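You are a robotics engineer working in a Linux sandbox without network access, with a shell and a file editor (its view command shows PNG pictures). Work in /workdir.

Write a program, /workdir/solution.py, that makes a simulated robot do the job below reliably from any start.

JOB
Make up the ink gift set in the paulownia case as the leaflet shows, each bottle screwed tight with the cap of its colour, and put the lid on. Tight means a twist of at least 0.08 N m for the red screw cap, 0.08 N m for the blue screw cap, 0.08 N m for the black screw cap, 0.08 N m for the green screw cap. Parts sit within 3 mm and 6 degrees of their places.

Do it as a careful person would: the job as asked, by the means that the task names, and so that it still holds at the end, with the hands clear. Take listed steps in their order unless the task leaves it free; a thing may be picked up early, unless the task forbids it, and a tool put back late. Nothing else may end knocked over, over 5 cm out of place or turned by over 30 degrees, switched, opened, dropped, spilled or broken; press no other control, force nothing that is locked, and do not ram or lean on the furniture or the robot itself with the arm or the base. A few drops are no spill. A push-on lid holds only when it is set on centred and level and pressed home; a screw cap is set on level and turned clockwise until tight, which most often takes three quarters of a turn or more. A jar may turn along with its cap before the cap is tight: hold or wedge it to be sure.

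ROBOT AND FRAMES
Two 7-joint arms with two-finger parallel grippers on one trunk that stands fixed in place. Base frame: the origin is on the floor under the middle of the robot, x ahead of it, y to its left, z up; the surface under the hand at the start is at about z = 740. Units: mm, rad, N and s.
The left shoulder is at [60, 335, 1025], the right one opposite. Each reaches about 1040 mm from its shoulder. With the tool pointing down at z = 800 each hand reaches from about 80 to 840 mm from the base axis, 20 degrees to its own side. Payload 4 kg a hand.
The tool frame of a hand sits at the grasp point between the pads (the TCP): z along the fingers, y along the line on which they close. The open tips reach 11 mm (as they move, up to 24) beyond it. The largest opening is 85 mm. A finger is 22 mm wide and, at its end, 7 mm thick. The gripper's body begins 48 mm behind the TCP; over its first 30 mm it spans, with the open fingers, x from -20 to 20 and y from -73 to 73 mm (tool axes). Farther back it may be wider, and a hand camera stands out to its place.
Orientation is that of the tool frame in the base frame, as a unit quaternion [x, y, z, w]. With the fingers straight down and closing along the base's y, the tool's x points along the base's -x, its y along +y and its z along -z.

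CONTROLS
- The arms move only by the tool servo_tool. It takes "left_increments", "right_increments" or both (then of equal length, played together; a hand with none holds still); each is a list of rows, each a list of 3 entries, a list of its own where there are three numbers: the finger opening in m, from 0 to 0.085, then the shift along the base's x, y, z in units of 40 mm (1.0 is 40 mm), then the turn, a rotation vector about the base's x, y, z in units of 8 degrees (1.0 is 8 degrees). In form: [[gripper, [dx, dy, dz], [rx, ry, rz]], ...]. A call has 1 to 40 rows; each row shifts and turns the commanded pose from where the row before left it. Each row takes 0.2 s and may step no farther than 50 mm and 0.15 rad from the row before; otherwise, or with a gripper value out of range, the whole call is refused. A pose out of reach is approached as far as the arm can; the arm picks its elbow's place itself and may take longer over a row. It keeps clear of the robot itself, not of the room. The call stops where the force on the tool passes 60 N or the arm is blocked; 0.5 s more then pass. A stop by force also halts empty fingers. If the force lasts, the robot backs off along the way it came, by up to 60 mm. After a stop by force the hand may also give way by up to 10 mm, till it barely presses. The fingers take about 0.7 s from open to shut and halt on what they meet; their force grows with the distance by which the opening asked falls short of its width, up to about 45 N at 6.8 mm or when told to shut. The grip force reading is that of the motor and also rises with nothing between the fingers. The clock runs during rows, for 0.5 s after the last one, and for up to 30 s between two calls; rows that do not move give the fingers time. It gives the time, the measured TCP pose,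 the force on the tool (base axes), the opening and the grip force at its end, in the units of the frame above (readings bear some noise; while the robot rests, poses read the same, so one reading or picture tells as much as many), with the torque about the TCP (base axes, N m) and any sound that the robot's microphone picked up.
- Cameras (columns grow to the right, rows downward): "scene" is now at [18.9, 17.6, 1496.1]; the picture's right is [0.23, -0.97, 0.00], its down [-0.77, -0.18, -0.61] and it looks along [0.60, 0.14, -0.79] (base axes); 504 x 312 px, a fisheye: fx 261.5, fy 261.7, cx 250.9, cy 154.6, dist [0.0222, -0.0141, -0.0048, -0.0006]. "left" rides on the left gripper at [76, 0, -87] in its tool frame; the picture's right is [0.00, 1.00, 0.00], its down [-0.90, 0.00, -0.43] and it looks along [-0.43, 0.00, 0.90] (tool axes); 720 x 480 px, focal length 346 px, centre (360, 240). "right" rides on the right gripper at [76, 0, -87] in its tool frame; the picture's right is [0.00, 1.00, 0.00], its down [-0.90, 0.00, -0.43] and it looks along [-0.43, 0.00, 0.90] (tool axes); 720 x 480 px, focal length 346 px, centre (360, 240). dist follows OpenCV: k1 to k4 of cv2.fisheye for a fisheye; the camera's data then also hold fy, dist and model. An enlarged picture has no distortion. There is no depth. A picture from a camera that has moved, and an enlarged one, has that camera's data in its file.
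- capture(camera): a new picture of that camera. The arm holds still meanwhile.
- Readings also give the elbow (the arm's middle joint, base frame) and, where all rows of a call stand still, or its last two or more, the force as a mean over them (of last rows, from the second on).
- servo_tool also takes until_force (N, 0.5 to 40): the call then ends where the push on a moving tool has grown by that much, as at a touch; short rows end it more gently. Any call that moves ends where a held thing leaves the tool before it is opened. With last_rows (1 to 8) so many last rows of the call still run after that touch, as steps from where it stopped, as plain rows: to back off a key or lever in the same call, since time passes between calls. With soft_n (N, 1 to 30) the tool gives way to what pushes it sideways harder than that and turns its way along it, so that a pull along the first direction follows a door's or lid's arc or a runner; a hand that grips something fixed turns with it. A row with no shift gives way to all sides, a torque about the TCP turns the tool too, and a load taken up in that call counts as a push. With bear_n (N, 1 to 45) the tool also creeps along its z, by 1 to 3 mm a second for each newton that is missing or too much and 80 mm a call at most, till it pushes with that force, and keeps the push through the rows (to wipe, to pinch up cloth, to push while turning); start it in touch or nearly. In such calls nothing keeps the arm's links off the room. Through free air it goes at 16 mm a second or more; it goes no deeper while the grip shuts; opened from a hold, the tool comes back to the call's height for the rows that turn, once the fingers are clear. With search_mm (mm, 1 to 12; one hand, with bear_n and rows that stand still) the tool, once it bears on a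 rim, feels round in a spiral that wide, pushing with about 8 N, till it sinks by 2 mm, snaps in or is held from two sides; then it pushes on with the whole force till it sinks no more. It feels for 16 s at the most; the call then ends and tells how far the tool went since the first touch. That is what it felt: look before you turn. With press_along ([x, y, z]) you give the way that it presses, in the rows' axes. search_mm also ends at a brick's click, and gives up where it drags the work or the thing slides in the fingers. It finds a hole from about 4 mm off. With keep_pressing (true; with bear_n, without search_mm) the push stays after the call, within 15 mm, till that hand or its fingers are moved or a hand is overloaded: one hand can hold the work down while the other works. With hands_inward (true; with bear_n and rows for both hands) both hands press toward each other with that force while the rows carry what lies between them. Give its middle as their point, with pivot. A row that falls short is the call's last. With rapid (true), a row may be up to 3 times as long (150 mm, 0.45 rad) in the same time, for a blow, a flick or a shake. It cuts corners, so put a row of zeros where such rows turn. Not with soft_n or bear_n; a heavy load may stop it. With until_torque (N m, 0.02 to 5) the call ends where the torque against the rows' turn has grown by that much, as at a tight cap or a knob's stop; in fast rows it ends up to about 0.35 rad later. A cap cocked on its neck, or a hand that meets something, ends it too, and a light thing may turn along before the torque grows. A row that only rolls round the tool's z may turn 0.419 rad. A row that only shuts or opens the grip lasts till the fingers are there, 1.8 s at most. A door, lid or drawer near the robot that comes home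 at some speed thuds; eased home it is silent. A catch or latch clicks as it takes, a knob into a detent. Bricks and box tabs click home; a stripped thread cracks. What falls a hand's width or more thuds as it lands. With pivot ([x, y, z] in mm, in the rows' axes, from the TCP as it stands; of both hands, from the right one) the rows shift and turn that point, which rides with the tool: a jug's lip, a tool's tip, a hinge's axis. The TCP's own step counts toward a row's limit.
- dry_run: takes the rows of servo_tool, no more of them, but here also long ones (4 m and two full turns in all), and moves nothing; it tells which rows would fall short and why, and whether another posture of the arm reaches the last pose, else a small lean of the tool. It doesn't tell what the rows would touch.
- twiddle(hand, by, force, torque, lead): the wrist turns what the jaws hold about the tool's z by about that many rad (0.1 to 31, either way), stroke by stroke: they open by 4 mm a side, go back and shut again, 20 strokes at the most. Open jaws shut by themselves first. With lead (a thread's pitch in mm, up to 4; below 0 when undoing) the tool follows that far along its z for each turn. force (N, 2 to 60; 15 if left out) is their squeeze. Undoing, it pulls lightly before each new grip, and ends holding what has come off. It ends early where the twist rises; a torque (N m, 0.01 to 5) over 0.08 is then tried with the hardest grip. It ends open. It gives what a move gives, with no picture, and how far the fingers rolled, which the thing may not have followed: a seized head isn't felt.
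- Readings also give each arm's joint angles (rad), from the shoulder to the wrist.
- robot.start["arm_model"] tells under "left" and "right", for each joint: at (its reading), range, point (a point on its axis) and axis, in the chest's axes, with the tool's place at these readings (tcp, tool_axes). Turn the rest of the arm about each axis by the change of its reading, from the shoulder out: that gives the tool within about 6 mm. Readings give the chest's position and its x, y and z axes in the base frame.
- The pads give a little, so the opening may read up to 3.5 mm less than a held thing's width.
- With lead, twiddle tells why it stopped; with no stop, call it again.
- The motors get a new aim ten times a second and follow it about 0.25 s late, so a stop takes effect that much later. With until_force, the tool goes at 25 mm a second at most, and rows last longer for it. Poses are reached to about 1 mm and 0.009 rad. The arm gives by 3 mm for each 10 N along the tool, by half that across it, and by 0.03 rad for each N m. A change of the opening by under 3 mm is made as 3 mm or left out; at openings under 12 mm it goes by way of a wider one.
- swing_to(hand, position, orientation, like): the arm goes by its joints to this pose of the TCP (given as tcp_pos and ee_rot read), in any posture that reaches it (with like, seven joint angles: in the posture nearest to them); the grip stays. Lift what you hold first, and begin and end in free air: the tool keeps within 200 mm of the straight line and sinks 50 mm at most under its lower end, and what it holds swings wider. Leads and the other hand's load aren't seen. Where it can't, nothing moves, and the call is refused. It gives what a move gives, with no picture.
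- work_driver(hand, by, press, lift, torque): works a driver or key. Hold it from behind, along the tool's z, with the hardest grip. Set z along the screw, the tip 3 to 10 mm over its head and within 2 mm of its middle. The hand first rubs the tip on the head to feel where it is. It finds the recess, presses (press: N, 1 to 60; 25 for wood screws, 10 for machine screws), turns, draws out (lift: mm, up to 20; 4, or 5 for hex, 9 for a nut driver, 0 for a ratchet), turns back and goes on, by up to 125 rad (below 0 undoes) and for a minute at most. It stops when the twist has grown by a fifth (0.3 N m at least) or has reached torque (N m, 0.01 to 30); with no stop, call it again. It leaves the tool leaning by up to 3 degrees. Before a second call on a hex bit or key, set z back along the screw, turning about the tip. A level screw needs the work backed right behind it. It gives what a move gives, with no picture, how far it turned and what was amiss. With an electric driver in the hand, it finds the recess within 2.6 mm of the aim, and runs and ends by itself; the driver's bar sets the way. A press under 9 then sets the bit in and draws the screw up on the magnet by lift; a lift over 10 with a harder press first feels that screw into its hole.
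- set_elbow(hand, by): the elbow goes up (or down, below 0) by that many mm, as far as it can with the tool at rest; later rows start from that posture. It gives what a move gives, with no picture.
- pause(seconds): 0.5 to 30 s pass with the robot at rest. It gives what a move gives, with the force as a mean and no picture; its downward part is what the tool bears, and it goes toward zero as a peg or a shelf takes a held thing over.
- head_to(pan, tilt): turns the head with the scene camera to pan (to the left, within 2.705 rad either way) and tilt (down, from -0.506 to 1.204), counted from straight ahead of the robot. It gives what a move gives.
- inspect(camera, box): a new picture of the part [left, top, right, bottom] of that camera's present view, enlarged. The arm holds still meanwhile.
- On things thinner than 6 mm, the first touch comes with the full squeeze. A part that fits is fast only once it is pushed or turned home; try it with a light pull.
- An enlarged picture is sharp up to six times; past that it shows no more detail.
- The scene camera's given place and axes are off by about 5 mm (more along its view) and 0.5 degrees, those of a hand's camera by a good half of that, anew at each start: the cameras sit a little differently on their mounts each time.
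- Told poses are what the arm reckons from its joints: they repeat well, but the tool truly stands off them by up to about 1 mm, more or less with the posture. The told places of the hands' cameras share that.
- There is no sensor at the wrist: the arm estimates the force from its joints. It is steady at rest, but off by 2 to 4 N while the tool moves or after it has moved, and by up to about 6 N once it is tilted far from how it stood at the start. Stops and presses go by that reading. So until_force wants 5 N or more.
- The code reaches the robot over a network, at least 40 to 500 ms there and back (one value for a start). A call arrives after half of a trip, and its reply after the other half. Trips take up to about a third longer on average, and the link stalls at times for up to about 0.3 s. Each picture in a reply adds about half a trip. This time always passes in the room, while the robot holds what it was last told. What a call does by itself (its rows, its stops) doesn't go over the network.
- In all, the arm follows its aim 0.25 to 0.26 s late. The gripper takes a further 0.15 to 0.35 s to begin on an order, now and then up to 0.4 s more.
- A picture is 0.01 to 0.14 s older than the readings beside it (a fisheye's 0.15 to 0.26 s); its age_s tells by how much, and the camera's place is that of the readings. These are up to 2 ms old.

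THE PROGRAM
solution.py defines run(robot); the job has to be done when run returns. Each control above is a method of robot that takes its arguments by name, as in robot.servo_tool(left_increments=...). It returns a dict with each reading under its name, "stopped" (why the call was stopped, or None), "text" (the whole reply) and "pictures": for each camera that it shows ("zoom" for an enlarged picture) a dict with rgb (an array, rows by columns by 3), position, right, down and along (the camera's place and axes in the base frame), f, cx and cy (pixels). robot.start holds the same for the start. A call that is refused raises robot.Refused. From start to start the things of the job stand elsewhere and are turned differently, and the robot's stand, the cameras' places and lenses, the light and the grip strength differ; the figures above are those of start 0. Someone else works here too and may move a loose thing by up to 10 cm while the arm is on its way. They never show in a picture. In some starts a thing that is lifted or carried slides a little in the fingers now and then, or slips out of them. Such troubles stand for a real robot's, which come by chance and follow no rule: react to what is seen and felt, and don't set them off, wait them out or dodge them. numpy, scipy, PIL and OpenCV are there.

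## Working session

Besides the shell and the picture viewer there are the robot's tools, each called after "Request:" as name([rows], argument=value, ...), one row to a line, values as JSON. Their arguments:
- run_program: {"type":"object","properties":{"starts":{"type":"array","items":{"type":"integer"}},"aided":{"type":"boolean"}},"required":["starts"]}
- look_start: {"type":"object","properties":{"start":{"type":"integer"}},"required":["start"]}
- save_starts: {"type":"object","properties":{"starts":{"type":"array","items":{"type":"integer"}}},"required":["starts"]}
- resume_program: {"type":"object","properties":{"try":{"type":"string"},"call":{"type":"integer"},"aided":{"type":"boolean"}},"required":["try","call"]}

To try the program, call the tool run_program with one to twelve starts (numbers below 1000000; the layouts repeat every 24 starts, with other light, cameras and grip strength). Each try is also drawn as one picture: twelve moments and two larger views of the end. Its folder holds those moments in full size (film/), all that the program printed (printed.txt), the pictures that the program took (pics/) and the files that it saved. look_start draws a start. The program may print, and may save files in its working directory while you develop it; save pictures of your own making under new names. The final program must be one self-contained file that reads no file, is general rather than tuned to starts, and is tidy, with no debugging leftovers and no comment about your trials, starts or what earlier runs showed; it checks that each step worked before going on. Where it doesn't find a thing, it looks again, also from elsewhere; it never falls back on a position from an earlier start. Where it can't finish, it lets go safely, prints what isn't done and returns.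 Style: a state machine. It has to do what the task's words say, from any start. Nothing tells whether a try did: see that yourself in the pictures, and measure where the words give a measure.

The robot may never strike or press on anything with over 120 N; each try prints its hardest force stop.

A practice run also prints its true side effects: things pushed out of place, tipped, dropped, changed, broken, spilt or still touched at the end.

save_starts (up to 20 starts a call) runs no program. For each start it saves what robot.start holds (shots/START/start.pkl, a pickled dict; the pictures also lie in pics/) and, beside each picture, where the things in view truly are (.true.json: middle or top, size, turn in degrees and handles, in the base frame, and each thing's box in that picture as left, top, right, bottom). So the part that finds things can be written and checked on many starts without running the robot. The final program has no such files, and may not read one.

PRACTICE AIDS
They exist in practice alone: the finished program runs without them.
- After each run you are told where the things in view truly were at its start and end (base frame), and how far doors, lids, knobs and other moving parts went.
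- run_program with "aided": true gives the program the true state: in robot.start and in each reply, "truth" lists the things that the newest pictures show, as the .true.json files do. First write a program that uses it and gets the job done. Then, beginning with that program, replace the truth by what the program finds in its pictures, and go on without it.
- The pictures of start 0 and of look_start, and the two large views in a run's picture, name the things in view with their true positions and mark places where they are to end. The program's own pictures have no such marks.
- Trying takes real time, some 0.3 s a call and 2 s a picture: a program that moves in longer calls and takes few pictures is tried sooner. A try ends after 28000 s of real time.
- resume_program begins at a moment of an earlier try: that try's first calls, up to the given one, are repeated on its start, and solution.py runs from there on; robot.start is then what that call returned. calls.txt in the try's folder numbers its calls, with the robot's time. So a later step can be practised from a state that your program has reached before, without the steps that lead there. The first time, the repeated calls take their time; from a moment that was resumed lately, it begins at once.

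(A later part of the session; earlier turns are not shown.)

Request:
run_program(starts=[0,3,8,9,10,11,12,16,18,22], aided=true)

```text
start 0: the program ran to its end; ended at 69 s after 34 calls; force stops 0; side effects: none; picture: runs/008_start0/film.png
truly, at the start (base frame, mm): long divider middle [711.0, 288.0, 763.0], turned -97.0 degrees; short divider middle [677.0, 383.0, 763.0], turned -7.0 degrees; short divider middle [664.0, 264.0, 763.0], turned -7.0 degrees; short divider middle [657.0, 204.0, 763.0], turned -7.0 degrees; square red ink bottle middle [543.0, 312.0, 765.0], turned -92.0 degrees; square blue ink bottle middle [396.0, -108.0, 765.0], turned 178.0 degrees; square black ink bottle middle [660.0, 82.0, 765.0], turned 67.0 degrees; square green ink bottle middle [418.0, 340.0, 765.0], turned -108.0 degrees; porcelain rinse cup middle [408.0, -222.0, 764.0], turned 169.0 degrees; flocked pen bed middle [558.0, -406.0, 752.0], turned -138.0 degrees; gift glass pen middle [701.0, -34.0, 757.0], turned -127.0 degrees; paulownia case lid middle [835.0, -385.0, 766.0], turned 68.0 degrees; red screw cap middle [369.0, -385.0, 748.0], turned -126.0 degrees; blue screw cap middle [439.0, 87.0, 748.0], turned -161.0 degrees; black screw cap middle [678.0, -159.0, 748.0], turned 72.0 degrees; green screw cap middle [726.0, -198.0, 748.0], turned -172.0 degrees
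truly, at the end (base frame, mm): long divider middle [711.0, 288.0, 763.0], turned -97.0 degrees; short divider middle [677.0, 383.0, 763.0], turned -7.0 degrees; short divider middle [670.0, 323.0, 763.0], turned -7.0 degrees; short divider middle [664.0, 264.0, 763.0], turned -7.0 degrees; short divider middle [657.0, 204.0, 763.0], turned -7.0 degrees; square red ink bottle middle [543.0, 312.0, 765.0], turned -92.0 degrees; square blue ink bottle middle [396.0, -108.0, 765.0], turned 178.0 degrees; square black ink bottle middle [660.0, 82.0, 765.0], turned 67.0 degrees; square green ink bottle middle [418.0, 340.0, 765.0], turned -108.0 degrees; porcelain rinse cup middle [408.0, -222.0, 764.0], turned 169.0 degrees; flocked pen bed middle [558.0, -406.0, 752.0], turned -138.0 degrees; gift glass pen middle [701.0, -34.0, 757.0], turned -127.0 degrees; paulownia case lid middle [835.0, -385.0, 766.0], turned 68.0 degrees; red screw cap middle [369.0, -385.0, 748.0], turned -126.0 degrees; blue screw cap middle [439.0, 87.0, 748.0], turned -161.0 degrees; black screw cap middle [678.0, -159.0, 748.0], turned 72.0 degrees

start 3: the program ran to its end; ended at 71 s after 34 calls; force stops 0; side effects: none; picture: runs/008_start3/film.png
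truly, at the start (base frame, mm): long divider middle [801.0, 239.0, 763.0], turned -96.0 degrees; short divider middle [766.0, 333.0, 763.0], turned -6.0 degrees; short divider middle [760.0, 274.0, 763.0], turned -6.0 degrees; short divider middle [754.0, 214.0, 763.0], turned -6.0 degrees; short divider middle [748.0, 154.0, 763.0], turned -6.0 degrees; square red ink bottle middle [403.0, 37.0, 765.0], turned 176.0 degrees; square blue ink bottle middle [555.0, 184.0, 765.0], turned 93.0 degrees; square black ink bottle middle [467.0, 437.0, 765.0], turned 165.0 degrees; square green ink bottle middle [663.0, 166.0, 765.0], turned 16.0 degrees; porcelain rinse cup middle [606.0, -339.0, 764.0], turned -6.0 degrees; flocked pen bed middle [546.0, -518.0, 752.0], turned 156.0 degrees; gift glass pen middle [723.0, 10.0, 757.0], turned -95.0 degrees; paulownia case lid middle [762.0, -345.0, 766.0], turned 95.0 degrees; red screw cap middle [461.0, 11.0, 748.0], turned -52.0 degrees; blue screw cap middle [482.0, -115.0, 748.0], turned -21.0 degrees; black screw cap middle [479.0, -284.0, 748.0], turned -118.0 degrees
truly, at the end (base frame, mm): long divider middle [801.0, 239.0, 763.0], turned -96.0 degrees; short divider middle [766.0, 333.0, 763.0], turned -6.0 degrees; short divider middle [760.0, 274.0, 763.0], turned -6.0 degrees; short divider middle [754.0, 214.0, 763.0], turned -6.0 degrees; short divider middle [748.0, 154.0, 763.0], turned -6.0 degrees; square red ink bottle middle [403.0, 37.0, 765.0], turned 176.0 degrees; square blue ink bottle middle [555.0, 184.0, 765.0], turned 93.0 degrees; square black ink bottle middle [467.0, 437.0, 765.0], turned 165.0 degrees; square green ink bottle middle [663.0, 166.0, 765.0], turned 16.0 degrees; porcelain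 rinse cup middle [606.0, -339.0, 764.0], turned -6.0 degrees; flocked pen bed middle [546.0, -518.0, 752.0], turned 156.0 degrees; gift glass pen middle [723.0, 10.0, 757.0], turned -95.0 degrees; paulownia case lid middle [762.0, -345.0, 766.0], turned 95.0 degrees; red screw cap middle [461.0, 11.0, 748.0], turned -52.0 degrees; blue screw cap middle [482.0, -115.0, 748.0], turned -21.0 degrees; black screw cap middle [479.0, -284.0, 748.0], turned -118.0 degrees

start 8: the program ran to its end; ended at 68 s after 34 calls; force stops 0; side effects: none; picture: runs/008_start8/film.png
truly, at the start (base frame, mm): long divider middle [713.0, 358.0, 763.0], turned -90.0 degrees; short divider middle [669.0, 388.0, 763.0], turned 0.0 degrees; short divider middle [669.0, 328.0, 763.0], turned 0.0 degrees; short divider middle [669.0, 268.0, 763.0], turned 0.0 degrees; square red ink bottle middle [513.0, 409.0, 765.0], turned -21.0 degrees; square blue ink bottle middle [647.0, 159.0, 765.0], turned 122.0 degrees; square black ink bottle middle [534.0, 239.0, 765.0], turned -59.0 degrees; square green ink bottle middle [514.0, 489.0, 765.0], turned 163.0 degrees; porcelain rinse cup middle [391.0, -98.0, 764.0], turned -63.0 degrees; flocked pen bed middle [562.0, -297.0, 752.0], turned 2.0 degrees; gift glass pen middle [645.0, 13.0, 757.0], turned -80.0 degrees; paulownia case lid middle [842.0, -313.0, 766.0], turned 146.0 degrees; red screw cap middle [475.0, -199.0, 748.0], turned 108.0 degrees; blue screw cap middle [705.0, -76.0, 748.0], turned -115.0 degrees; black screw cap middle [777.0, -54.0, 748.0], turned -53.0 degrees; green screw cap middle [647.0, -150.0, 748.0], turned -122.0 degrees
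truly, at the end (base frame, mm): long divider middle [713.0, 358.0, 763.0], turned -90.0 degrees; short divider middle [669.0, 448.0, 763.0], turned 0.0 degrees; short divider middle [669.0, 388.0, 763.0], turned 0.0 degrees; short divider middle [669.0, 328.0, 763.0], turned 0.0 degrees; short divider middle [669.0, 268.0, 763.0], turned 0.0 degrees; square red ink bottle middle [513.0, 409.0, 765.0], turned -21.0 degrees; square blue ink bottle middle [647.0, 159.0, 765.0], turned 122.0 degrees; square black ink bottle middle [534.0, 239.0, 765.0], turned -59.0 degrees; square green ink bottle middle [514.0, 489.0, 765.0], turned 163.0 degrees; porcelain rinse cup middle [391.0, -98.0, 764.0], turned -63.0 degrees; flocked pen bed middle [562.0, -297.0, 752.0], turned 2.0 degrees; gift glass pen middle [645.0, 13.0, 757.0], turned -80.0 degrees; paulownia case lid middle [842.0, -313.0, 766.0], turned 146.0 degrees; red screw cap middle [475.0, -199.0, 748.0], turned 108.0 degrees; blue screw cap middle [705.0, -76.0, 748.0], turned -115.0 degrees; black screw cap middle [777.0, -54.0, 748.0], turned -53.0 degrees

start 9: the program ran to its end; ended at 86 s after 34 calls; force stops 0; side effects: none; picture: runs/008_start9/film.png
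truly, at the start (base frame, mm): long divider middle [735.0, 384.0, 763.0], turned -92.0 degrees; short divider middle [695.0, 476.0, 763.0], turned -2.0 degrees; short divider middle [693.0, 416.0, 763.0], turned -2.0 degrees; short divider middle [690.0, 356.0, 763.0], turned -2.0 degrees; short divider middle [688.0, 296.0, 763.0], turned -2.0 degrees; square red ink bottle middle [670.0, 199.0, 765.0], turned 38.0 degrees; square blue ink bottle middle [560.0, 394.0, 765.0], turned -8.0 degrees; square black ink bottle middle [554.0, 528.0, 765.0], turned -62.0 degrees; square green ink bottle middle [560.0, 333.0, 765.0], turned -2.0 degrees; porcelain rinse cup middle [754.0, 38.0, 764.0], turned -35.0 degrees; flocked pen bed middle [326.0, -296.0, 752.0], turned 127.0 degrees; gift glass pen middle [667.0, 33.0, 757.0], turned -105.0 degrees; paulownia case lid middle [732.0, -317.0, 766.0], turned -107.0 degrees; red screw cap middle [444.0, -301.0, 748.0], turned 46.0 degrees; blue screw cap middle [686.0, -78.0, 748.0], turned -30.0 degrees; black screw cap middle [453.0, 21.0, 748.0], turned -157.0 degrees
truly, at the end (base frame, mm): long divider middle [735.0, 384.0, 763.0], turned -92.0 degrees; short divider middle [695.0, 476.0, 763.0], turned -2.0 degrees; short divider middle [693.0, 416.0, 763.0], turned -2.0 degrees; short divider middle [690.0, 356.0, 763.0], turned -2.0 degrees; short divider middle [688.0, 296.0, 763.0], turned -2.0 degrees; square red ink bottle middle [670.0, 199.0, 765.0], turned 38.0 degrees; square blue ink bottle middle [560.0, 394.0, 765.0], turned -8.0 degrees; square black ink bottle middle [554.0, 528.0, 765.0], turned -62.0 degrees; square green ink bottle middle [560.0, 333.0, 765.0], turned -2.0 degrees; porcelain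 rinse cup middle [754.0, 38.0, 764.0], turned -35.0 degrees; flocked pen bed middle [326.0, -296.0, 752.0], turned 127.0 degrees; gift glass pen middle [667.0, 33.0, 757.0], turned -105.0 degrees; paulownia case lid middle [732.0, -317.0, 766.0], turned -107.0 degrees; red screw cap middle [444.0, -301.0, 748.0], turned 46.0 degrees; blue screw cap middle [686.0, -78.0, 748.0], turned -30.0 degrees; black screw cap middle [453.0, 21.0, 748.0], turned -157.0 degrees

start 10: the program ran to its end; ended at 73 s after 34 calls; force stops 0; side effects: none; picture: runs/008_start10/film.png
truly, at the start (base frame, mm): long divider middle [711.0, 406.0, 763.0], turned -89.0 degrees; short divider middle [665.0, 495.0, 763.0], turned 1.0 degrees; short divider middle [666.0, 435.0, 763.0], turned 1.0 degrees; short divider middle [667.0, 375.0, 763.0], turned 1.0 degrees; short divider middle [668.0, 315.0, 763.0], turned 1.0 degrees; square red ink bottle middle [647.0, 180.0, 765.0], turned -166.0 degrees; square blue ink bottle middle [729.0, 195.0, 765.0], turned 10.0 degrees; square black ink bottle middle [516.0, 408.0, 765.0], turned 81.0 degrees; square green ink bottle middle [382.0, 435.0, 765.0], turned 177.0 degrees; porcelain rinse cup middle [435.0, -16.0, 764.0], turned -102.0 degrees; flocked pen bed middle [499.0, -354.0, 752.0], turned -100.0 degrees; gift glass pen middle [678.0, 70.0, 757.0], turned -125.0 degrees; paulownia case lid middle [781.0, -262.0, 766.0], turned -94.0 degrees; red screw cap middle [601.0, -161.0, 748.0], turned -11.0 degrees; blue screw cap middle [482.0, -175.0, 748.0], turned 107.0 degrees; black screw cap middle [682.0, -49.0, 748.0], turned -3.0 degrees
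truly, at the end (base frame, mm): long divider middle [711.0, 406.0, 763.0], turned -89.0 degrees; short divider middle [665.0, 495.0, 763.0], turned 1.0 degrees; short divider middle [666.0, 435.0, 763.0], turned 1.0 degrees; short divider middle [667.0, 375.0, 763.0], turned 1.0 degrees; short divider middle [668.0, 315.0, 763.0], turned 1.0 degrees; square red ink bottle middle [647.0, 180.0, 765.0], turned -166.0 degrees; square blue ink bottle middle [729.0, 195.0, 765.0], turned 10.0 degrees; square black ink bottle middle [516.0, 408.0, 765.0], turned 81.0 degrees; square green ink bottle middle [382.0, 435.0, 765.0], turned 177.0 degrees; porcelain rinse cup middle [435.0, -16.0, 764.0], turned -102.0 degrees; flocked pen bed middle [499.0, -354.0, 752.0], turned -100.0 degrees; gift glass pen middle [678.0, 70.0, 757.0], turned -125.0 degrees; paulownia case lid middle [781.0, -262.0, 766.0], turned -94.0 degrees; red screw cap middle [601.0, -161.0, 748.0], turned -11.0 degrees; blue screw cap middle [482.0, -175.0, 748.0], turned 107.0 degrees; black screw cap middle [682.0, -49.0, 748.0], turned -3.0 degrees

start 11: the program ran to its end; ended at 78 s after 34 calls; force stops 0; side effects: none; picture: runs/008_start11/film.png
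truly, at the start (base frame, mm): long divider middle [735.0, 372.0, 763.0], turned -101.0 degrees; short divider middle [709.0, 468.0, 763.0], turned -11.0 degrees; short divider middle [697.0, 409.0, 763.0], turned -11.0 degrees; short divider middle [686.0, 351.0, 763.0], turned -11.0 degrees; short divider middle [674.0, 292.0, 763.0], turned -11.0 degrees; square red ink bottle middle [593.0, 568.0, 765.0], turned 50.0 degrees; square blue ink bottle middle [348.0, 193.0, 765.0], turned -140.0 degrees; square black ink bottle middle [842.0, 401.0, 765.0], turned 94.0 degrees; square green ink bottle middle [485.0, 444.0, 765.0], turned 110.0 degrees; porcelain rinse cup middle [493.0, -245.0, 764.0], turned -121.0 degrees; flocked pen bed middle [571.0, -280.0, 752.0], turned -84.0 degrees; gift glass pen middle [677.0, 108.0, 757.0], turned -91.0 degrees; paulownia case lid middle [682.0, -275.0, 766.0], turned 96.0 degrees; red screw cap middle [452.0, -39.0, 748.0], turned 120.0 degrees; blue screw cap middle [507.0, 270.0, 748.0], turned 75.0 degrees; black screw cap middle [491.0, -373.0, 748.0], turned 120.0 degrees
truly, at the end (base frame, mm): long divider middle [735.0, 372.0, 763.0], turned -101.0 degrees; short divider middle [709.0, 468.0, 763.0], turned -11.0 degrees; short divider middle [697.0, 409.0, 763.0], turned -11.0 degrees; short divider middle [686.0, 351.0, 763.0], turned -11.0 degrees; short divider middle [674.0, 292.0, 763.0], turned -11.0 degrees; square red ink bottle middle [593.0, 568.0, 765.0], turned 50.0 degrees; square blue ink bottle middle [348.0, 193.0, 765.0], turned -140.0 degrees; square black ink bottle middle [842.0, 401.0, 765.0], turned 94.0 degrees; square green ink bottle middle [485.0, 444.0, 765.0], turned 110.0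 degrees; porcelain rinse cup middle [493.0, -245.0, 764.0], turned -121.0 degrees; flocked pen bed middle [571.0, -280.0, 752.0], turned -84.0 degrees; gift glass pen middle [677.0, 108.0, 757.0], turned -91.0 degrees; paulownia case lid middle [682.0, -275.0, 766.0], turned 96.0 degrees; red screw cap middle [452.0, -39.0, 748.0], turned 120.0 degrees; blue screw cap middle [507.0, 270.0, 748.0], turned 75.0 degrees; black screw cap middle [491.0, -373.0, 748.0], turned 120.0 degrees

start 12: the program ran to its end; ended at 72 s after 34 calls; force stops 0; side effects: none; picture: runs/008_start12/film.png
truly, at the start (base frame, mm): long divider middle [737.0, 438.0, 763.0], turned -87.0 degrees; short divider middle [689.0, 525.0, 763.0], turned 3.0 degrees; short divider middle [694.0, 406.0, 763.0], turned 3.0 degrees; short divider middle [697.0, 346.0, 763.0], turned 3.0 degrees; square red ink bottle middle [772.0, 140.0, 765.0], turned -135.0 degrees; square blue ink bottle middle [573.0, 379.0, 765.0], turned 33.0 degrees; square black ink bottle middle [576.0, 276.0, 765.0], turned 55.0 degrees; square green ink bottle middle [546.0, 584.0, 765.0], turned -51.0 degrees; porcelain rinse cup middle [335.0, -321.0, 764.0], turned -98.0 degrees; flocked pen bed middle [566.0, -211.0, 752.0], turned -63.0 degrees; gift glass pen middle [663.0, 88.0, 757.0], turned -84.0 degrees; paulownia case lid middle [720.0, -213.0, 766.0], turned 91.0 degrees; red screw cap middle [454.0, -43.0, 748.0], turned -52.0 degrees; blue screw cap middle [806.0, -200.0, 748.0], turned 100.0 degrees; black screw cap middle [438.0, 96.0, 748.0], turned -93.0 degrees; green screw cap middle [730.0, 62.0, 748.0], turned 54.0 degrees
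truly, at the end (base frame, mm): long divider middle [737.0, 438.0, 763.0], turned -87.0 degrees; short divider middle [689.0, 525.0, 763.0], turned 3.0 degrees; short divider middle [692.0, 466.0, 763.0], turned 3.0 degrees; short divider middle [694.0, 406.0, 763.0], turned 3.0 degrees; short divider middle [697.0, 346.0, 763.0], turned 3.0 degrees; square red ink bottle middle [772.0, 140.0, 765.0], turned -135.0 degrees; square blue ink bottle middle [573.0, 379.0, 765.0], turned 33.0 degrees; square black ink bottle middle [576.0, 276.0, 765.0], turned 55.0 degrees; square green ink bottle middle [546.0, 584.0, 765.0], turned -51.0 degrees; porcelain rinse cup middle [335.0, -321.0, 764.0], turned -98.0 degrees; flocked pen bed middle [566.0, -211.0, 752.0], turned -63.0 degrees; gift glass pen middle [663.0, 88.0, 757.0], turned -84.0 degrees; paulownia case lid middle [720.0, -213.0, 766.0], turned 91.0 degrees; red screw cap middle [454.0, -43.0, 748.0], turned -52.0 degrees; blue screw cap middle [806.0, -200.0, 748.0], turned 100.0 degrees; black screw cap middle [438.0, 96.0, 748.0], turned -93.0 degrees

start 16: the program ran to its end; ended at 69 s after 34 calls; force stops 0; side effects: none; picture: runs/008_start16/film.png
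truly, at the start (base frame, mm): long divider middle [766.0, 251.0, 763.0], turned -88.0 degrees; short divider middle [719.0, 340.0, 763.0], turned 2.0 degrees; short divider middle [721.0, 280.0, 763.0], turned 2.0 degrees; short divider middle [723.0, 220.0, 763.0], turned 2.0 degrees; short divider middle [725.0, 160.0, 763.0], turned 2.0 degrees; square red ink bottle middle [689.0, 456.0, 765.0], turned -115.0 degrees; square blue ink bottle middle [429.0, 36.0, 765.0], turned -20.0 degrees; square black ink bottle middle [569.0, 458.0, 765.0], turned 65.0 degrees; square green ink bottle middle [474.0, 470.0, 765.0], turned -105.0 degrees; porcelain rinse cup middle [532.0, -243.0, 764.0], turned -111.0 degrees; flocked pen bed middle [612.0, -226.0, 752.0], turned -99.0 degrees; gift glass pen middle [745.0, -37.0, 757.0], turned -99.0 degrees; paulownia case lid middle [819.0, -281.0, 766.0], turned -7.0 degrees; red screw cap middle [596.0, -378.0, 748.0], turned 109.0 degrees; blue screw cap middle [493.0, 11.0, 748.0], turned 148.0 degrees; black screw cap middle [426.0, -39.0, 748.0], turned -146.0 degrees
truly, at the end (base frame, mm): long divider middle [766.0, 251.0, 763.0], turned -88.0 degrees; short divider middle [719.0, 340.0, 763.0], turned 2.0 degrees; short divider middle [721.0, 280.0, 763.0], turned 2.0 degrees; short divider middle [723.0, 220.0, 763.0], turned 2.0 degrees; short divider middle [725.0, 160.0, 763.0], turned 2.0 degrees; square red ink bottle middle [689.0, 456.0, 765.0], turned -115.0 degrees; square blue ink bottle middle [429.0, 36.0, 765.0], turned -20.0 degrees; square black ink bottle middle [569.0, 458.0, 765.0], turned 65.0 degrees; square green ink bottle middle [474.0, 470.0, 765.0], turned -105.0 degrees; porcelain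 rinse cup middle [532.0, -243.0, 764.0], turned -111.0 degrees; flocked pen bed middle [612.0, -226.0, 752.0], turned -99.0 degrees; gift glass pen middle [745.0, -37.0, 757.0], turned -99.0 degrees; paulownia case lid middle [819.0, -281.0, 766.0], turned -7.0 degrees; red screw cap middle [596.0, -378.0, 748.0], turned 109.0 degrees; blue screw cap middle [493.0, 11.0, 748.0], turned 148.0 degrees; black screw cap middle [426.0, -39.0, 748.0], turned -146.0 degrees

start 18: the program ran to its end; ended at 78 s after 34 calls; force stops 0; side effects: none; picture: runs/008_start18/film.png
truly, at the start (base frame, mm): long divider middle [771.0, 291.0, 763.0], turned -89.0 degrees; short divider middle [726.0, 320.0, 763.0], turned 1.0 degrees; short divider middle [727.0, 260.0, 763.0], turned 1.0 degrees; short divider middle [729.0, 200.0, 763.0], turned 1.0 degrees; square red ink bottle middle [619.0, 278.0, 765.0], turned -39.0 degrees; square blue ink bottle middle [425.0, 117.0, 765.0], turned 93.0 degrees; square black ink bottle middle [750.0, 522.0, 765.0], turned 42.0 degrees; square green ink bottle middle [589.0, 488.0, 765.0], turned 16.0 degrees; porcelain rinse cup middle [792.0, -89.0, 764.0], turned 114.0 degrees; flocked pen bed middle [595.0, -451.0, 752.0], turned 93.0 degrees; gift glass pen middle [726.0, 49.0, 757.0], turned -57.0 degrees; paulownia case lid middle [771.0, -310.0, 766.0], turned -85.0 degrees; red screw cap middle [458.0, -128.0, 748.0], turned 52.0 degrees; blue screw cap middle [397.0, -211.0, 748.0], turned 71.0 degrees; black screw cap middle [512.0, -46.0, 748.0], turned 166.0 degrees; green screw cap middle [509.0, 76.0, 748.0], turned -35.0 degrees
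truly, at the end (base frame, mm): long divider middle [771.0, 291.0, 763.0], turned -89.0 degrees; short divider middle [724.0, 380.0, 763.0], turned 1.0 degrees; short divider middle [726.0, 320.0, 763.0], turned 1.0 degrees; short divider middle [727.0, 260.0, 763.0], turned 1.0 degrees; short divider middle [729.0, 200.0, 763.0], turned 1.0 degrees; square red ink bottle middle [619.0, 278.0, 765.0], turned -39.0 degrees; square blue ink bottle middle [425.0, 117.0, 765.0], turned 93.0 degrees; square black ink bottle middle [750.0, 522.0, 765.0], turned 42.0 degrees; square green ink bottle middle [589.0, 488.0, 765.0], turned 16.0 degrees; porcelain rinse cup middle [792.0, -89.0, 764.0], turned 114.0 degrees; flocked pen bed middle [595.0, -451.0, 752.0], turned 93.0 degrees; gift glass pen middle [726.0, 49.0, 757.0], turned -57.0 degrees; paulownia case lid middle [771.0, -310.0, 766.0], turned -85.0 degrees; red screw cap middle [458.0, -128.0, 748.0], turned 52.0 degrees; blue screw cap middle [397.0, -211.0, 748.0], turned 71.0 degrees; black screw cap middle [512.0, -46.0, 748.0], turned 166.0 degrees

start 22: the program ran to its end; ended at 67 s after 34 calls; force stops 0; side effects: none; picture: runs/008_start22/film.png
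truly, at the start (base frame, mm): long divider middle [802.0, 197.0, 763.0], turned -91.0 degrees; short divider middle [760.0, 288.0, 763.0], turned -1.0 degrees; short divider middle [759.0, 228.0, 763.0], turned -1.0 degrees; short divider middle [758.0, 168.0, 763.0], turned -1.0 degrees; short divider middle [757.0, 108.0, 763.0], turned -1.0 degrees; square red ink bottle middle [537.0, 275.0, 765.0], turned -106.0 degrees; square blue ink bottle middle [676.0, 448.0, 765.0], turned -85.0 degrees; square black ink bottle middle [434.0, 77.0, 765.0], turned 111.0 degrees; square green ink bottle middle [440.0, 253.0, 765.0], turned -82.0 degrees; porcelain rinse cup middle [662.0, -184.0, 764.0], turned -55.0 degrees; flocked pen bed middle [552.0, -280.0, 752.0], turned -94.0 degrees; gift glass pen middle [700.0, -42.0, 757.0], turned -107.0 degrees; paulownia case lid middle [798.0, -396.0, 766.0], turned -106.0 degrees; red screw cap middle [474.0, -351.0, 748.0], turned -175.0 degrees; blue screw cap middle [444.0, -221.0, 748.0], turned 131.0 degrees; black screw cap middle [622.0, -461.0, 748.0], turned -112.0 degrees
truly, at the end (base frame, mm): long divider middle [802.0, 197.0, 763.0], turned -91.0 degrees; short divider middle [760.0, 288.0, 763.0], turned -1.0 degrees; short divider middle [759.0, 228.0, 763.0], turned -1.0 degrees; short divider middle [758.0, 168.0, 763.0], turned -1.0 degrees; short divider middle [757.0, 108.0, 763.0], turned -1.0 degrees; square red ink bottle middle [537.0, 275.0, 765.0], turned -106.0 degrees; square blue ink bottle middle [676.0, 448.0, 765.0], turned -85.0 degrees; square black ink bottle middle [434.0, 77.0, 765.0], turned 111.0 degrees; square green ink bottle middle [440.0, 253.0, 765.0], turned -82.0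 degrees; porcelain rinse cup middle [662.0, -184.0, 764.0], turned -55.0 degrees; flocked pen bed middle [552.0, -280.0, 752.0], turned -94.0 degrees; gift glass pen middle [700.0, -42.0, 757.0], turned -107.0 degrees; paulownia case lid middle [798.0, -396.0, 766.0], turned -106.0 degrees; red screw cap middle [474.0, -351.0, 748.0], turned -175.0 degrees; blue screw cap middle [444.0, -221.0, 748.0], turned 131.0 degrees; black screw cap middle [622.0, -461.0, 748.0], turned -112.0 degrees
```

```bash
cd /workdir; ls runs; cat runs/*_start3/log.txt
```

```text
002_start1
004_start1
005_start1
006_start1
007_start2
008_start0
008_start10
008_start11
008_start12
008_start16
008_start18
008_start22
008_start3
008_start8
008_start9
left [-0.3  0.3 -0.5] [0.2 0.  0.1] 67 2.14
right [ 0.1 -0.4  0.2] [ 0.1 -0.1  0.2] 67 1.777
left [ 0.3 -0.  -0.2] [0.2 0.2 0.1] 26 2.96
left [ 0.2  0.1 -0.3] [-0.1  0.1  0.3] 13 2.939
left [ 0.  -0.1 -0.3] [ 0.  -0.   0.2] 14 2.892
left [-0.3  0.3 -0.2] [0.1 0.2 0.1] 43 2.368
left [ 0.6 -0.   0.5] [ 0.   0.2 -0.1] 133 0.97
left [-0.2 -0.1  0.1] [-0.2 -0.1 -0.1] 223 -0.433
left [ 0.1 -0.4 -0.1] [-0.1  0.1 -0.1] 313 -1.847
left [ 0.1  0.5 -0.1] [-0.1 -0.1  0.2] 67 2.046
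right [-0.1  0.2  0.2] [-0.  -0.1  0.1] 26 2.456
right [-0.2  0.2 -0.1] [ 0.1 -0.1  0.2] 13 2.58
right [-0.1  0.1  0.1] [-0.2 -0.1 -0.3] 14 2.595
right [0.2 0.4 0.1] [-0.1 -0.1  0.2] 40 2.11
right [0.2 0.3 0.3] [-0.  -0.   0.2] 130 0.693
right [0.2 0.  0.2] [ 0.2 -0.  -0.2] 220 -0.702
right [-0.1  0.1  0. ] [-0.  -0.2  0.1] 310 -2.087
right [-0.5  0.1  0.1] [ 0.1 -0.2 -0. ] 67 2.143
```

```bash
cd /workdir && ls && cat src/10_geometry.py
```

```text
dev
pics
runs
shots
solution.py
src
start0
view
import itertools

import cv2
import numpy as np
from scipy import ndimage, optimize
from scipy.spatial import cKDTree
from scipy.spatial.transform import Rotation

UP = np.array([0.0, 0.0, 1.0])
DEG = np.pi / 180


# ---------------------------------------------------------------- geometry

def frame(position=(0, 0, 0), rotvec=(0, 0, 0)):
    """A 4 x 4 pose from a position and a rotation vector."""
    pose = np.eye(4)
    pose[:3, :3] = Rotation.from_rotvec(rotvec).as_matrix()
    pose[:3, 3] = position
    return pose


def upright(x, y, z, yaw=0.0):
    return frame((x, y, z), (0, 0, yaw))


def inverse(pose):
    out = np.eye(4)
    out[:3, :3] = pose[:3, :3].T
    out[:3, 3] = -pose[:3, :3].T @ pose[:3, 3]
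    return out


def carry(pose, points):
    """Points given in the frame `pose`, expressed in its parent frame."""
    return np.asarray(points, float) @ pose[:3, :3].T + pose[:3, 3]


def shifted(pose, shift):
    return frame(shift) @ pose


def turned(pose, rotvec, about):
    """The pose turned by a rotation vector (parent axes) about a point."""
    return frame(about) @ frame(rotvec=rotvec) @ frame(-np.asarray(about, float)) @ pose


def rotvec_of(pose):
    return Rotation.from_matrix(pose[:3, :3]).as_rotvec()


def yaw_of(pose):
    return np.arctan2(pose[1, 0] - pose[0, 1], pose[0, 0] + pose[1, 1])


def tilt_of(pose):
    return np.arccos(np.clip(pose[2, 2], -1, 1))


def wrap(angle, period=2 * np.pi):
    return (angle + period / 2) % period - period / 2


def norm(vectors):
    return np.linalg.norm(vectors, axis=-1)


def unit(vectors):
    return vectors / np.maximum(norm(vectors), 1e-9)[..., None]


def grid(*axes):
    """All combinations of the given values, one to a row."""
    return np.stack(np.meshgrid(*axes, indexing="ij"), -1).reshape(-1, len(axes))


def spread(reach, step):
    """Values from -reach to reach that include zero."""
    count = int(np.ceil(reach / step))
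    return np.linspace(-reach, reach, 2 * count + 1)


class Shape:
    """A rigid thing: boxes and upright cylinders that fill it, and points on its edges."""

    def __init__(self):
        self.boxes, self.cylinders, self.flanks = [], [], []
        self.points, self.tangents = np.zeros((0, 3)), np.zeros((0, 3))

    def _add(self, points, tangents):
        self.points = np.vstack([self.points, points])
        self.tangents = np.vstack([self.tangents, np.broadcast_to(tangents, points.shape)])
        return self

    def line(self, start, end, count):
        start, end = np.array(start, float), np.array(end, float)
        along = (np.arange(count)[:, None] + 0.5) / count
        return self._add(start + along * (end - start), unit(end - start))

    def rectangle(self, xs, ys, z, counts):
        for y in ys:
            self.line((xs[0], y, z), (xs[1], y, z), counts[0])
        for x in xs:
            self.line((x, ys[0], z), (x, ys[1], z), counts[1])
        return self

    def posts(self, xs, ys, zs, count):
        for x, y in itertools.product(xs, ys):
            self.line((x, y, zs[0]), (x, y, zs[1]), count)
        return self

    def ring(self, radius, z, count, x=0.0, y=0.0):
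        angle = np.arange(count) * 2 * np.pi / count
        cos, sin, zero = np.cos(angle), np.sin(angle), np.zeros(count)
        return self._add(np.c_[x + radius * cos, y + radius * sin, zero + z], np.c_[-sin, cos, zero])

    def box(self, xs, ys, zs, counts=None):
        """A solid box; with counts, also its twelve edges."""
        self.boxes.append(np.sort(np.array([xs, ys, zs], float)).T)
        if counts:
            for z in zs:
                self.rectangle(xs, ys, z, counts)
            self.posts(xs, ys, zs, counts[2])
        return self

    def cylinder(self, radius, zs, count=0):
        """A solid cylinder on the z axis; with count, also the outline of its flanks."""
        self.cylinders.append((radius, *zs))
        if count:
            self.flanks.append((radius, np.linspace(*zs, 2 * count + 1)[1::2]))
        return self

    def edges(self, eye):
        """Edge points and their tangents that the shape itself doesn't hide from the eye."""
        points, tangents = [self.points], [self.tangents]
        for radius, heights in self.flanks:
            half = np.arccos(min(1.0, radius / max(norm(eye[:2]), 1e-6)))
            for angle in np.arctan2(eye[1], eye[0]) + np.array([-half, half]):
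                points.append(grid([radius * np.cos(angle)], [radius * np.sin(angle)], heights))
                tangents.append(np.tile(UP, (len(heights), 1)))
        points, tangents = np.vstack(points), np.vstack(tangents)
        seen = ~self.hides(points, eye, -0.05)
        return points[seen], tangents[seen]

    def hides(self, points, eye, margin):
        """Which lines of sight from the eye to the points cross the shape grown by margin."""
        ray = eye - points
        ray = np.where(np.abs(ray) < 1e-9, 1e-9, ray)
        hidden = np.zeros(len(points), bool)
        for low, high in self.boxes:
            a, b = (low - margin - points) / ray, (high + margin - points) / ray
            enter, leave = np.minimum(a, b).max(1), np.maximum(a, b).min(1)
            hidden |= np.maximum(enter, 0) < np.minimum(leave, 1)
        for radius, low, high in self.cylinders:
            a, b = ((z - points[:, 2]) / ray[:, 2] for z in (low - margin, high + margin))
            square = (ray[:, :2] ** 2).sum(1)
            middle = -(points[:, :2] * ray[:, :2]).sum(1) / square
            room = middle ** 2 - ((points[:, :2] ** 2).sum(1) - (radius + margin) ** 2) / square
            half = np.sqrt(np.maximum(room, 0))
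            enter = np.maximum(np.minimum(a, b), middle - half)
            leave = np.minimum(np.maximum(a, b), middle + half)
            hidden |= np.maximum(enter, 0) < np.minimum(leave, 1)
        return hidden

    def distance(self, points):
        """The signed distance of points from the shape."""
        excess = [np.maximum(low - points, points - high) for low, high in self.boxes]
        excess += [np.stack([norm(points[..., :2]) - radius,
                             np.maximum(low - points[..., 2], points[..., 2] - high)], -1)
                   for radius, low, high in self.cylinders]
        return np.min([norm(np.maximum(e, 0)) + np.minimum(e.max(-1), 0) for e in excess], 0)

    def corners(self):
        """The corners of the box around the shape."""
        ends = np.vstack(self.boxes + [[(-r, -r, low), (r, r, high)] for r, low, high in self.cylinders])
        return grid(*zip(ends.min(0), ends.max(0)))
```

```bash
cd /workdir && cat src/20_things.py && cat src/50_hand.py
```

```text
# ---------------------------------------------------------------- the things (mm)
# Each has its origin in the middle of its foot and its length along x.

TABLE = 740.0
FLOOR, LEDGE, RIM = 6.0, 29.0, 37.0
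CELL_Y = -20.0
CELLS = (-98.0, -49.0, 0.0, 49.0, 98.0)
GROOVES = (-73.5, -24.5, 24.5, 73.5)
LONG_GROOVE_Y = 4.5
INKS = ("red", "blue", "black", "green")


def both(half, middle=0.0):
    return (middle - half, middle + half)


def case_shape():
    shape = Shape().box(both(130), both(52), (0, FLOOR))
    shape.rectangle(both(130), both(52), LEDGE, (30, 14)).posts(both(130), both(52), (0, LEDGE), 4)
    shape.rectangle(both(125), both(47), RIM, (30, 14)).rectangle(both(120), both(42), RIM, (30, 14))
    for sign in (-1, 1):
        for length, width, height in ((125, 47, RIM), (130, 52, LEDGE)):
            shape.box(both(length), (sign * 42, sign * width), (0, height))
            shape.box((sign * 120, sign * length), both(width), (0, height))
    shape.posts(both(120), both(2.8, LONG_GROOVE_Y), (12, RIM), 4)
    for groove, cell in zip(GROOVES, CELLS):
        shape.posts(both(2.8, groove), [-42], (12, RIM), 3).ring(8.9, FLOOR, 16, cell, -16)
    return shape


def long_divider_shape():
    shape = Shape().box(both(122), both(2.5), (0, 30), (44, 2, 8))
    for groove in GROOVES:
        shape.posts(both(2.8, groove), [-2.5], (0, 30), 4)
    return shape


def bed_shape():
    shape = Shape().box(both(119), both(16.5), (0, 12))
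    shape.rectangle(both(119), both(16.5), 0, (20, 4)).posts(both(119), both(16.5), (0, 24), 4)
    shape.rectangle((-8, 22), both(16.5), 12, (6, 0)).posts((-8, 22), both(16.5), (12, 24), 2)
    for sign, gap in ((-1, -8), (1, 22)):
        shape.rectangle((gap, sign * 119), both(16.5), 24, (16, 8))
        shape.rectangle((gap, sign * 82), both(6.5), 24, (10, 3))
        shape.box((gap, sign * 119), both(16.5), (0, 24))
    return shape


def rest_shape():
    shape = Shape().box(both(60), both(16), (0, 5)).rectangle(both(48), both(16), 5, (20, 0))
    for along, across in itertools.product((-1, 1), repeat=2):
        xs, ys = (along * 48, along * 60), (across * 5.7, across * 16)
        shape.box(xs, ys, (0, 18)).rectangle(xs, ys, 18, (3, 3))
    return shape.posts(both(60), both(16), (0, 18), 3)


def bottle_shape():
    shape = Shape().box(both(21.3), both(21.3), (0, 30.5)).box(both(18), both(18), (30.5, 34))
    shape.rectangle(both(21.3), both(21.3), 30.5, (12, 12)).rectangle(both(18), both(18), 34, (10, 10))
    shape.rectangle(both(21.3), both(21.3), 0.3, (8, 8)).posts(both(21.3), both(21.3), (0, 30), 5)
    return shape.ring(8.4, 50.6, 28).cylinder(10, (34, 50.4))


def cup_shape():
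    shape = Shape().ring(21, 48, 36).ring(18.5, 48, 36).ring(21, 36, 24).ring(21, 41, 24)
    return shape.cylinder(21, (8, 48), 8).cylinder(19, (0, 8))


def leaflet_shape():
    shape = Shape()
    for height in range(0, 280, 20):
        shape.box(both(215), (0.45 * height, 190), (height, height + 20))
    return shape


SHAPES = {
    "case": case_shape(),
    "rack": Shape().box(both(131.5), both(46), (0, 17), (30, 12, 3)),
    "rest": rest_shape(),
    "leaflet": leaflet_shape(),
    "long divider": long_divider_shape(),
    "short divider": Shape().box(both(24), both(2.5), (0, 30), (14, 3, 8)),
    "pen bed": bed_shape(),
    "pen": Shape().box(both(79), both(4), (0, 8)),
    "bottle": bottle_shape(),
    "cap": Shape().ring(12.2, 15.8, 36).ring(12.5, 0, 24).cylinder(12.5, (0, 15.5), 4),
    "cup": cup_shape(),
    "lid": Shape().box(both(130), both(52), (0, 38), (30, 14, 5))
                  .box(both(45), both(7), (38, 52), (16, 4, 3)),
}


def finger_reach(opening):
    """How far the finger tips stand beyond the TCP."""
    return float(np.interp(opening, (0, 12, 25, 43, 60, 85), (23.8, 24.1, 23.6, 21.8, 18.7, 11.0)))


def hand_shape(opening):
    """The gripper with its camera and wrist, in the tool frame."""
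    shape, half, tip = Shape(), opening / 2, finger_reach(opening)
    for sign in (-1, 1):
        shape.box(both(11), (sign * half, sign * (half + 7)), (tip - 7, tip))
        shape.box(both(11), (sign * half, sign * (half + 13.5)), (tip - 40, tip - 6))
        shape.box(both(19), (sign * half / 2, sign * (half + 33)), (tip - 55, tip - 40))
        shape.box(both(19), (0, sign * (half / 2 + 46)), (tip - 72, tip - 55))
    shape.box(both(20), both(72), (-90, -48)).box((45, 105), both(50), (-135, -84))
    return shape.cylinder(46, (-350, -75))


# ---------------------------------------------------------------- the arms

DOWN = frame(rotvec=(0, np.pi, 0))
WRIST = np.array([0.0, 0.0, -309.4])
REACH = 722.0
PARK = np.array([300.0, 480.0, 1050.0])
ROW_SHIFT, ROW_TURN, CALL_ROWS = 44.0, 0.14, 40


def pointing_down(position, yaw):
    """A tool pose with the fingers down; at yaw 0 the camera is on the robot's side."""
    return upright(*position, yaw) @ DOWN


def heading(tool):
    return yaw_of(tool @ DOWN)


def lean_of(tool):
    """The rotation vector that leans the tool out of the vertical."""
    return rotvec_of(tool @ inverse(pointing_down((0, 0, 0), heading(tool))))


def between(start, end, share):
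    pose = frame(rotvec=share * rotvec_of(end @ inverse(start))) @ start
    pose[:3, 3] = start[:3, 3] + share * (end[:3, 3] - start[:3, 3])
    return pose


def paced(poses, pace, turn=ROW_TURN):
    """One pose for each row along a path, starting and ending gently."""
    costs = [max(norm(b[:3, 3] - a[:3, 3]) / pace, norm(rotvec_of(b @ inverse(a))) / turn, 1e-6)
             for a, b in zip(poses, poses[1:])]
    marks = np.r_[0, np.cumsum(costs)]
    ease = 0.35 if pace > 12 else 1.0
    for count in itertools.count(1):
        rank = np.minimum(np.arange(count), np.arange(count)[::-1])
        steps = np.minimum(1.0, ease * (rank + 1))
        if steps.sum() >= marks[-1]:
            break
    spots = np.interp(np.cumsum(steps) / steps.sum() * marks[-1], marks, np.arange(len(poses)))
    legs = np.minimum(spots.astype(int), len(poses) - 2)
    return [between(poses[leg], poses[leg + 1], spot - leg) for leg, spot in zip(legs, spots)]


class Hand:
    """One arm with its gripper and camera."""

    def __init__(self, robot, name):
        self.robot, self.name = robot, name
        self.side = 1 if name == "left" else -1
        self.shoulder = np.array([60.0, 335.0 * self.side, 1025.0])
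        self.camera_error = np.eye(4)
        self.read(robot.start)
        self.aim, self.grip = self.pose.copy(), 85.0

    def read(self, reply):
        turn = Rotation.from_quat(reply[self.name + "_ee_rot"]).as_rotvec()
        self.pose = frame(reply[self.name + "_tcp_pos"], turn)
        self.force = np.array(reply[self.name + "_ft_force"])
        self.torque = np.array(reply[self.name + "_wrist_torque"])
        self.opening = reply[self.name + "_opening"]
        self.last_joint = reply[self.name + "_joint angles"][6]
        self.report = reply["text"]

    def overreach(self, tool):
        """By how much the wrist would lie beyond the stretched arm."""
        return norm(carry(tool, WRIST) - self.shoulder) - REACH

    def inward(self, point):
        return unit((self.shoulder - point) * (1, 1, 0))

    def pulled_in(self, tool):
        """The pose, moved toward the shoulder as far as the reach demands."""
        for _ in range(4):
            tool = shifted(tool, self.inward(carry(tool, WRIST)) * max(0.0, self.overreach(tool)))
        return tool

    def bearing(self, tool):
        away = -self.inward(carry(tool, WRIST))
        return np.arctan2(away[1], away[0])

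    def winding(self, tool):
        """How far the last joint is wound from its outer stop, from 0 to a full turn."""
        return (self.side * (heading(tool) - self.bearing(tool)) + 8 * DEG) % (2 * np.pi)

    def unwound_heading(self, tool):
        return self.bearing(tool) + self.side * (self.winding(tool) - 8 * DEG)

    def present_heading(self):
        """The heading of the aim, counted on from the side that the wrist is really wound to."""
        expected = self.bearing(self.aim) + self.side * (2.75 - self.last_joint) / 0.9
        return expected + wrap(heading(self.aim) - expected)

    def play(self, poses, **options):
        """Runs through the poses, a row for each. Tells whether all rows were run."""
        for first in range(0, len(poses), CALL_ROWS):
            rows = []
            for pose in poses[first:first + CALL_ROWS]:
                shift = np.round(pose[:3, 3] - self.aim[:3, 3], 1)
                turn = rotvec_of(pose @ inverse(self.aim))
                rows.append([self.grip / 1000, (shift / 40).tolist(), (turn / (8 * DEG)).tolist()])
                self.aim = frame(self.aim[:3, 3] + shift, rotvec_of(pose))
            reply = self.robot.servo_tool(**{self.name + "_increments": rows}, **options)
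            self.read(reply)
            if reply["stopped"]:
                self.aim = self.pose.copy()
                return False
        return True

    def move(self, *poses, pace=ROW_SHIFT, rest=0, **options):
        path = paced([self.aim, *poses], pace)
        return self.play(path + path[-1:] * rest, **options)

        if opening != self.grip:
            self.grip = float(opening)
            self.play([self.aim])

    def route(self, goal, height):
        """Up to the height, across with the wrist kept within its range, and down to the goal."""
        yaws = self.present_heading(), self.unwound_heading(goal)
        ends = [np.r_[pose[:2, 3], max(height, pose[2, 3])] for pose in (self.aim, goal)]
        leans = lean_of(self.aim), lean_of(goal)
        poses = []
        for share in np.linspace(0, 1, 25):
            place, yaw, lean = (a + share * (b - a) for a, b in (ends, yaws, leans))
            poses.append(self.pulled_in(turned(pointing_down(place, yaw), lean, place)))
        return poses + [goal]

    def travel(self, goal, height):
        return self.move(*self.route(goal, height), rest=2)

    def park(self):
        place = PARK * (1, self.side, 1)
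        self.travel(pointing_down(place, self.side * 90 * DEG), TABLE + 150)
```

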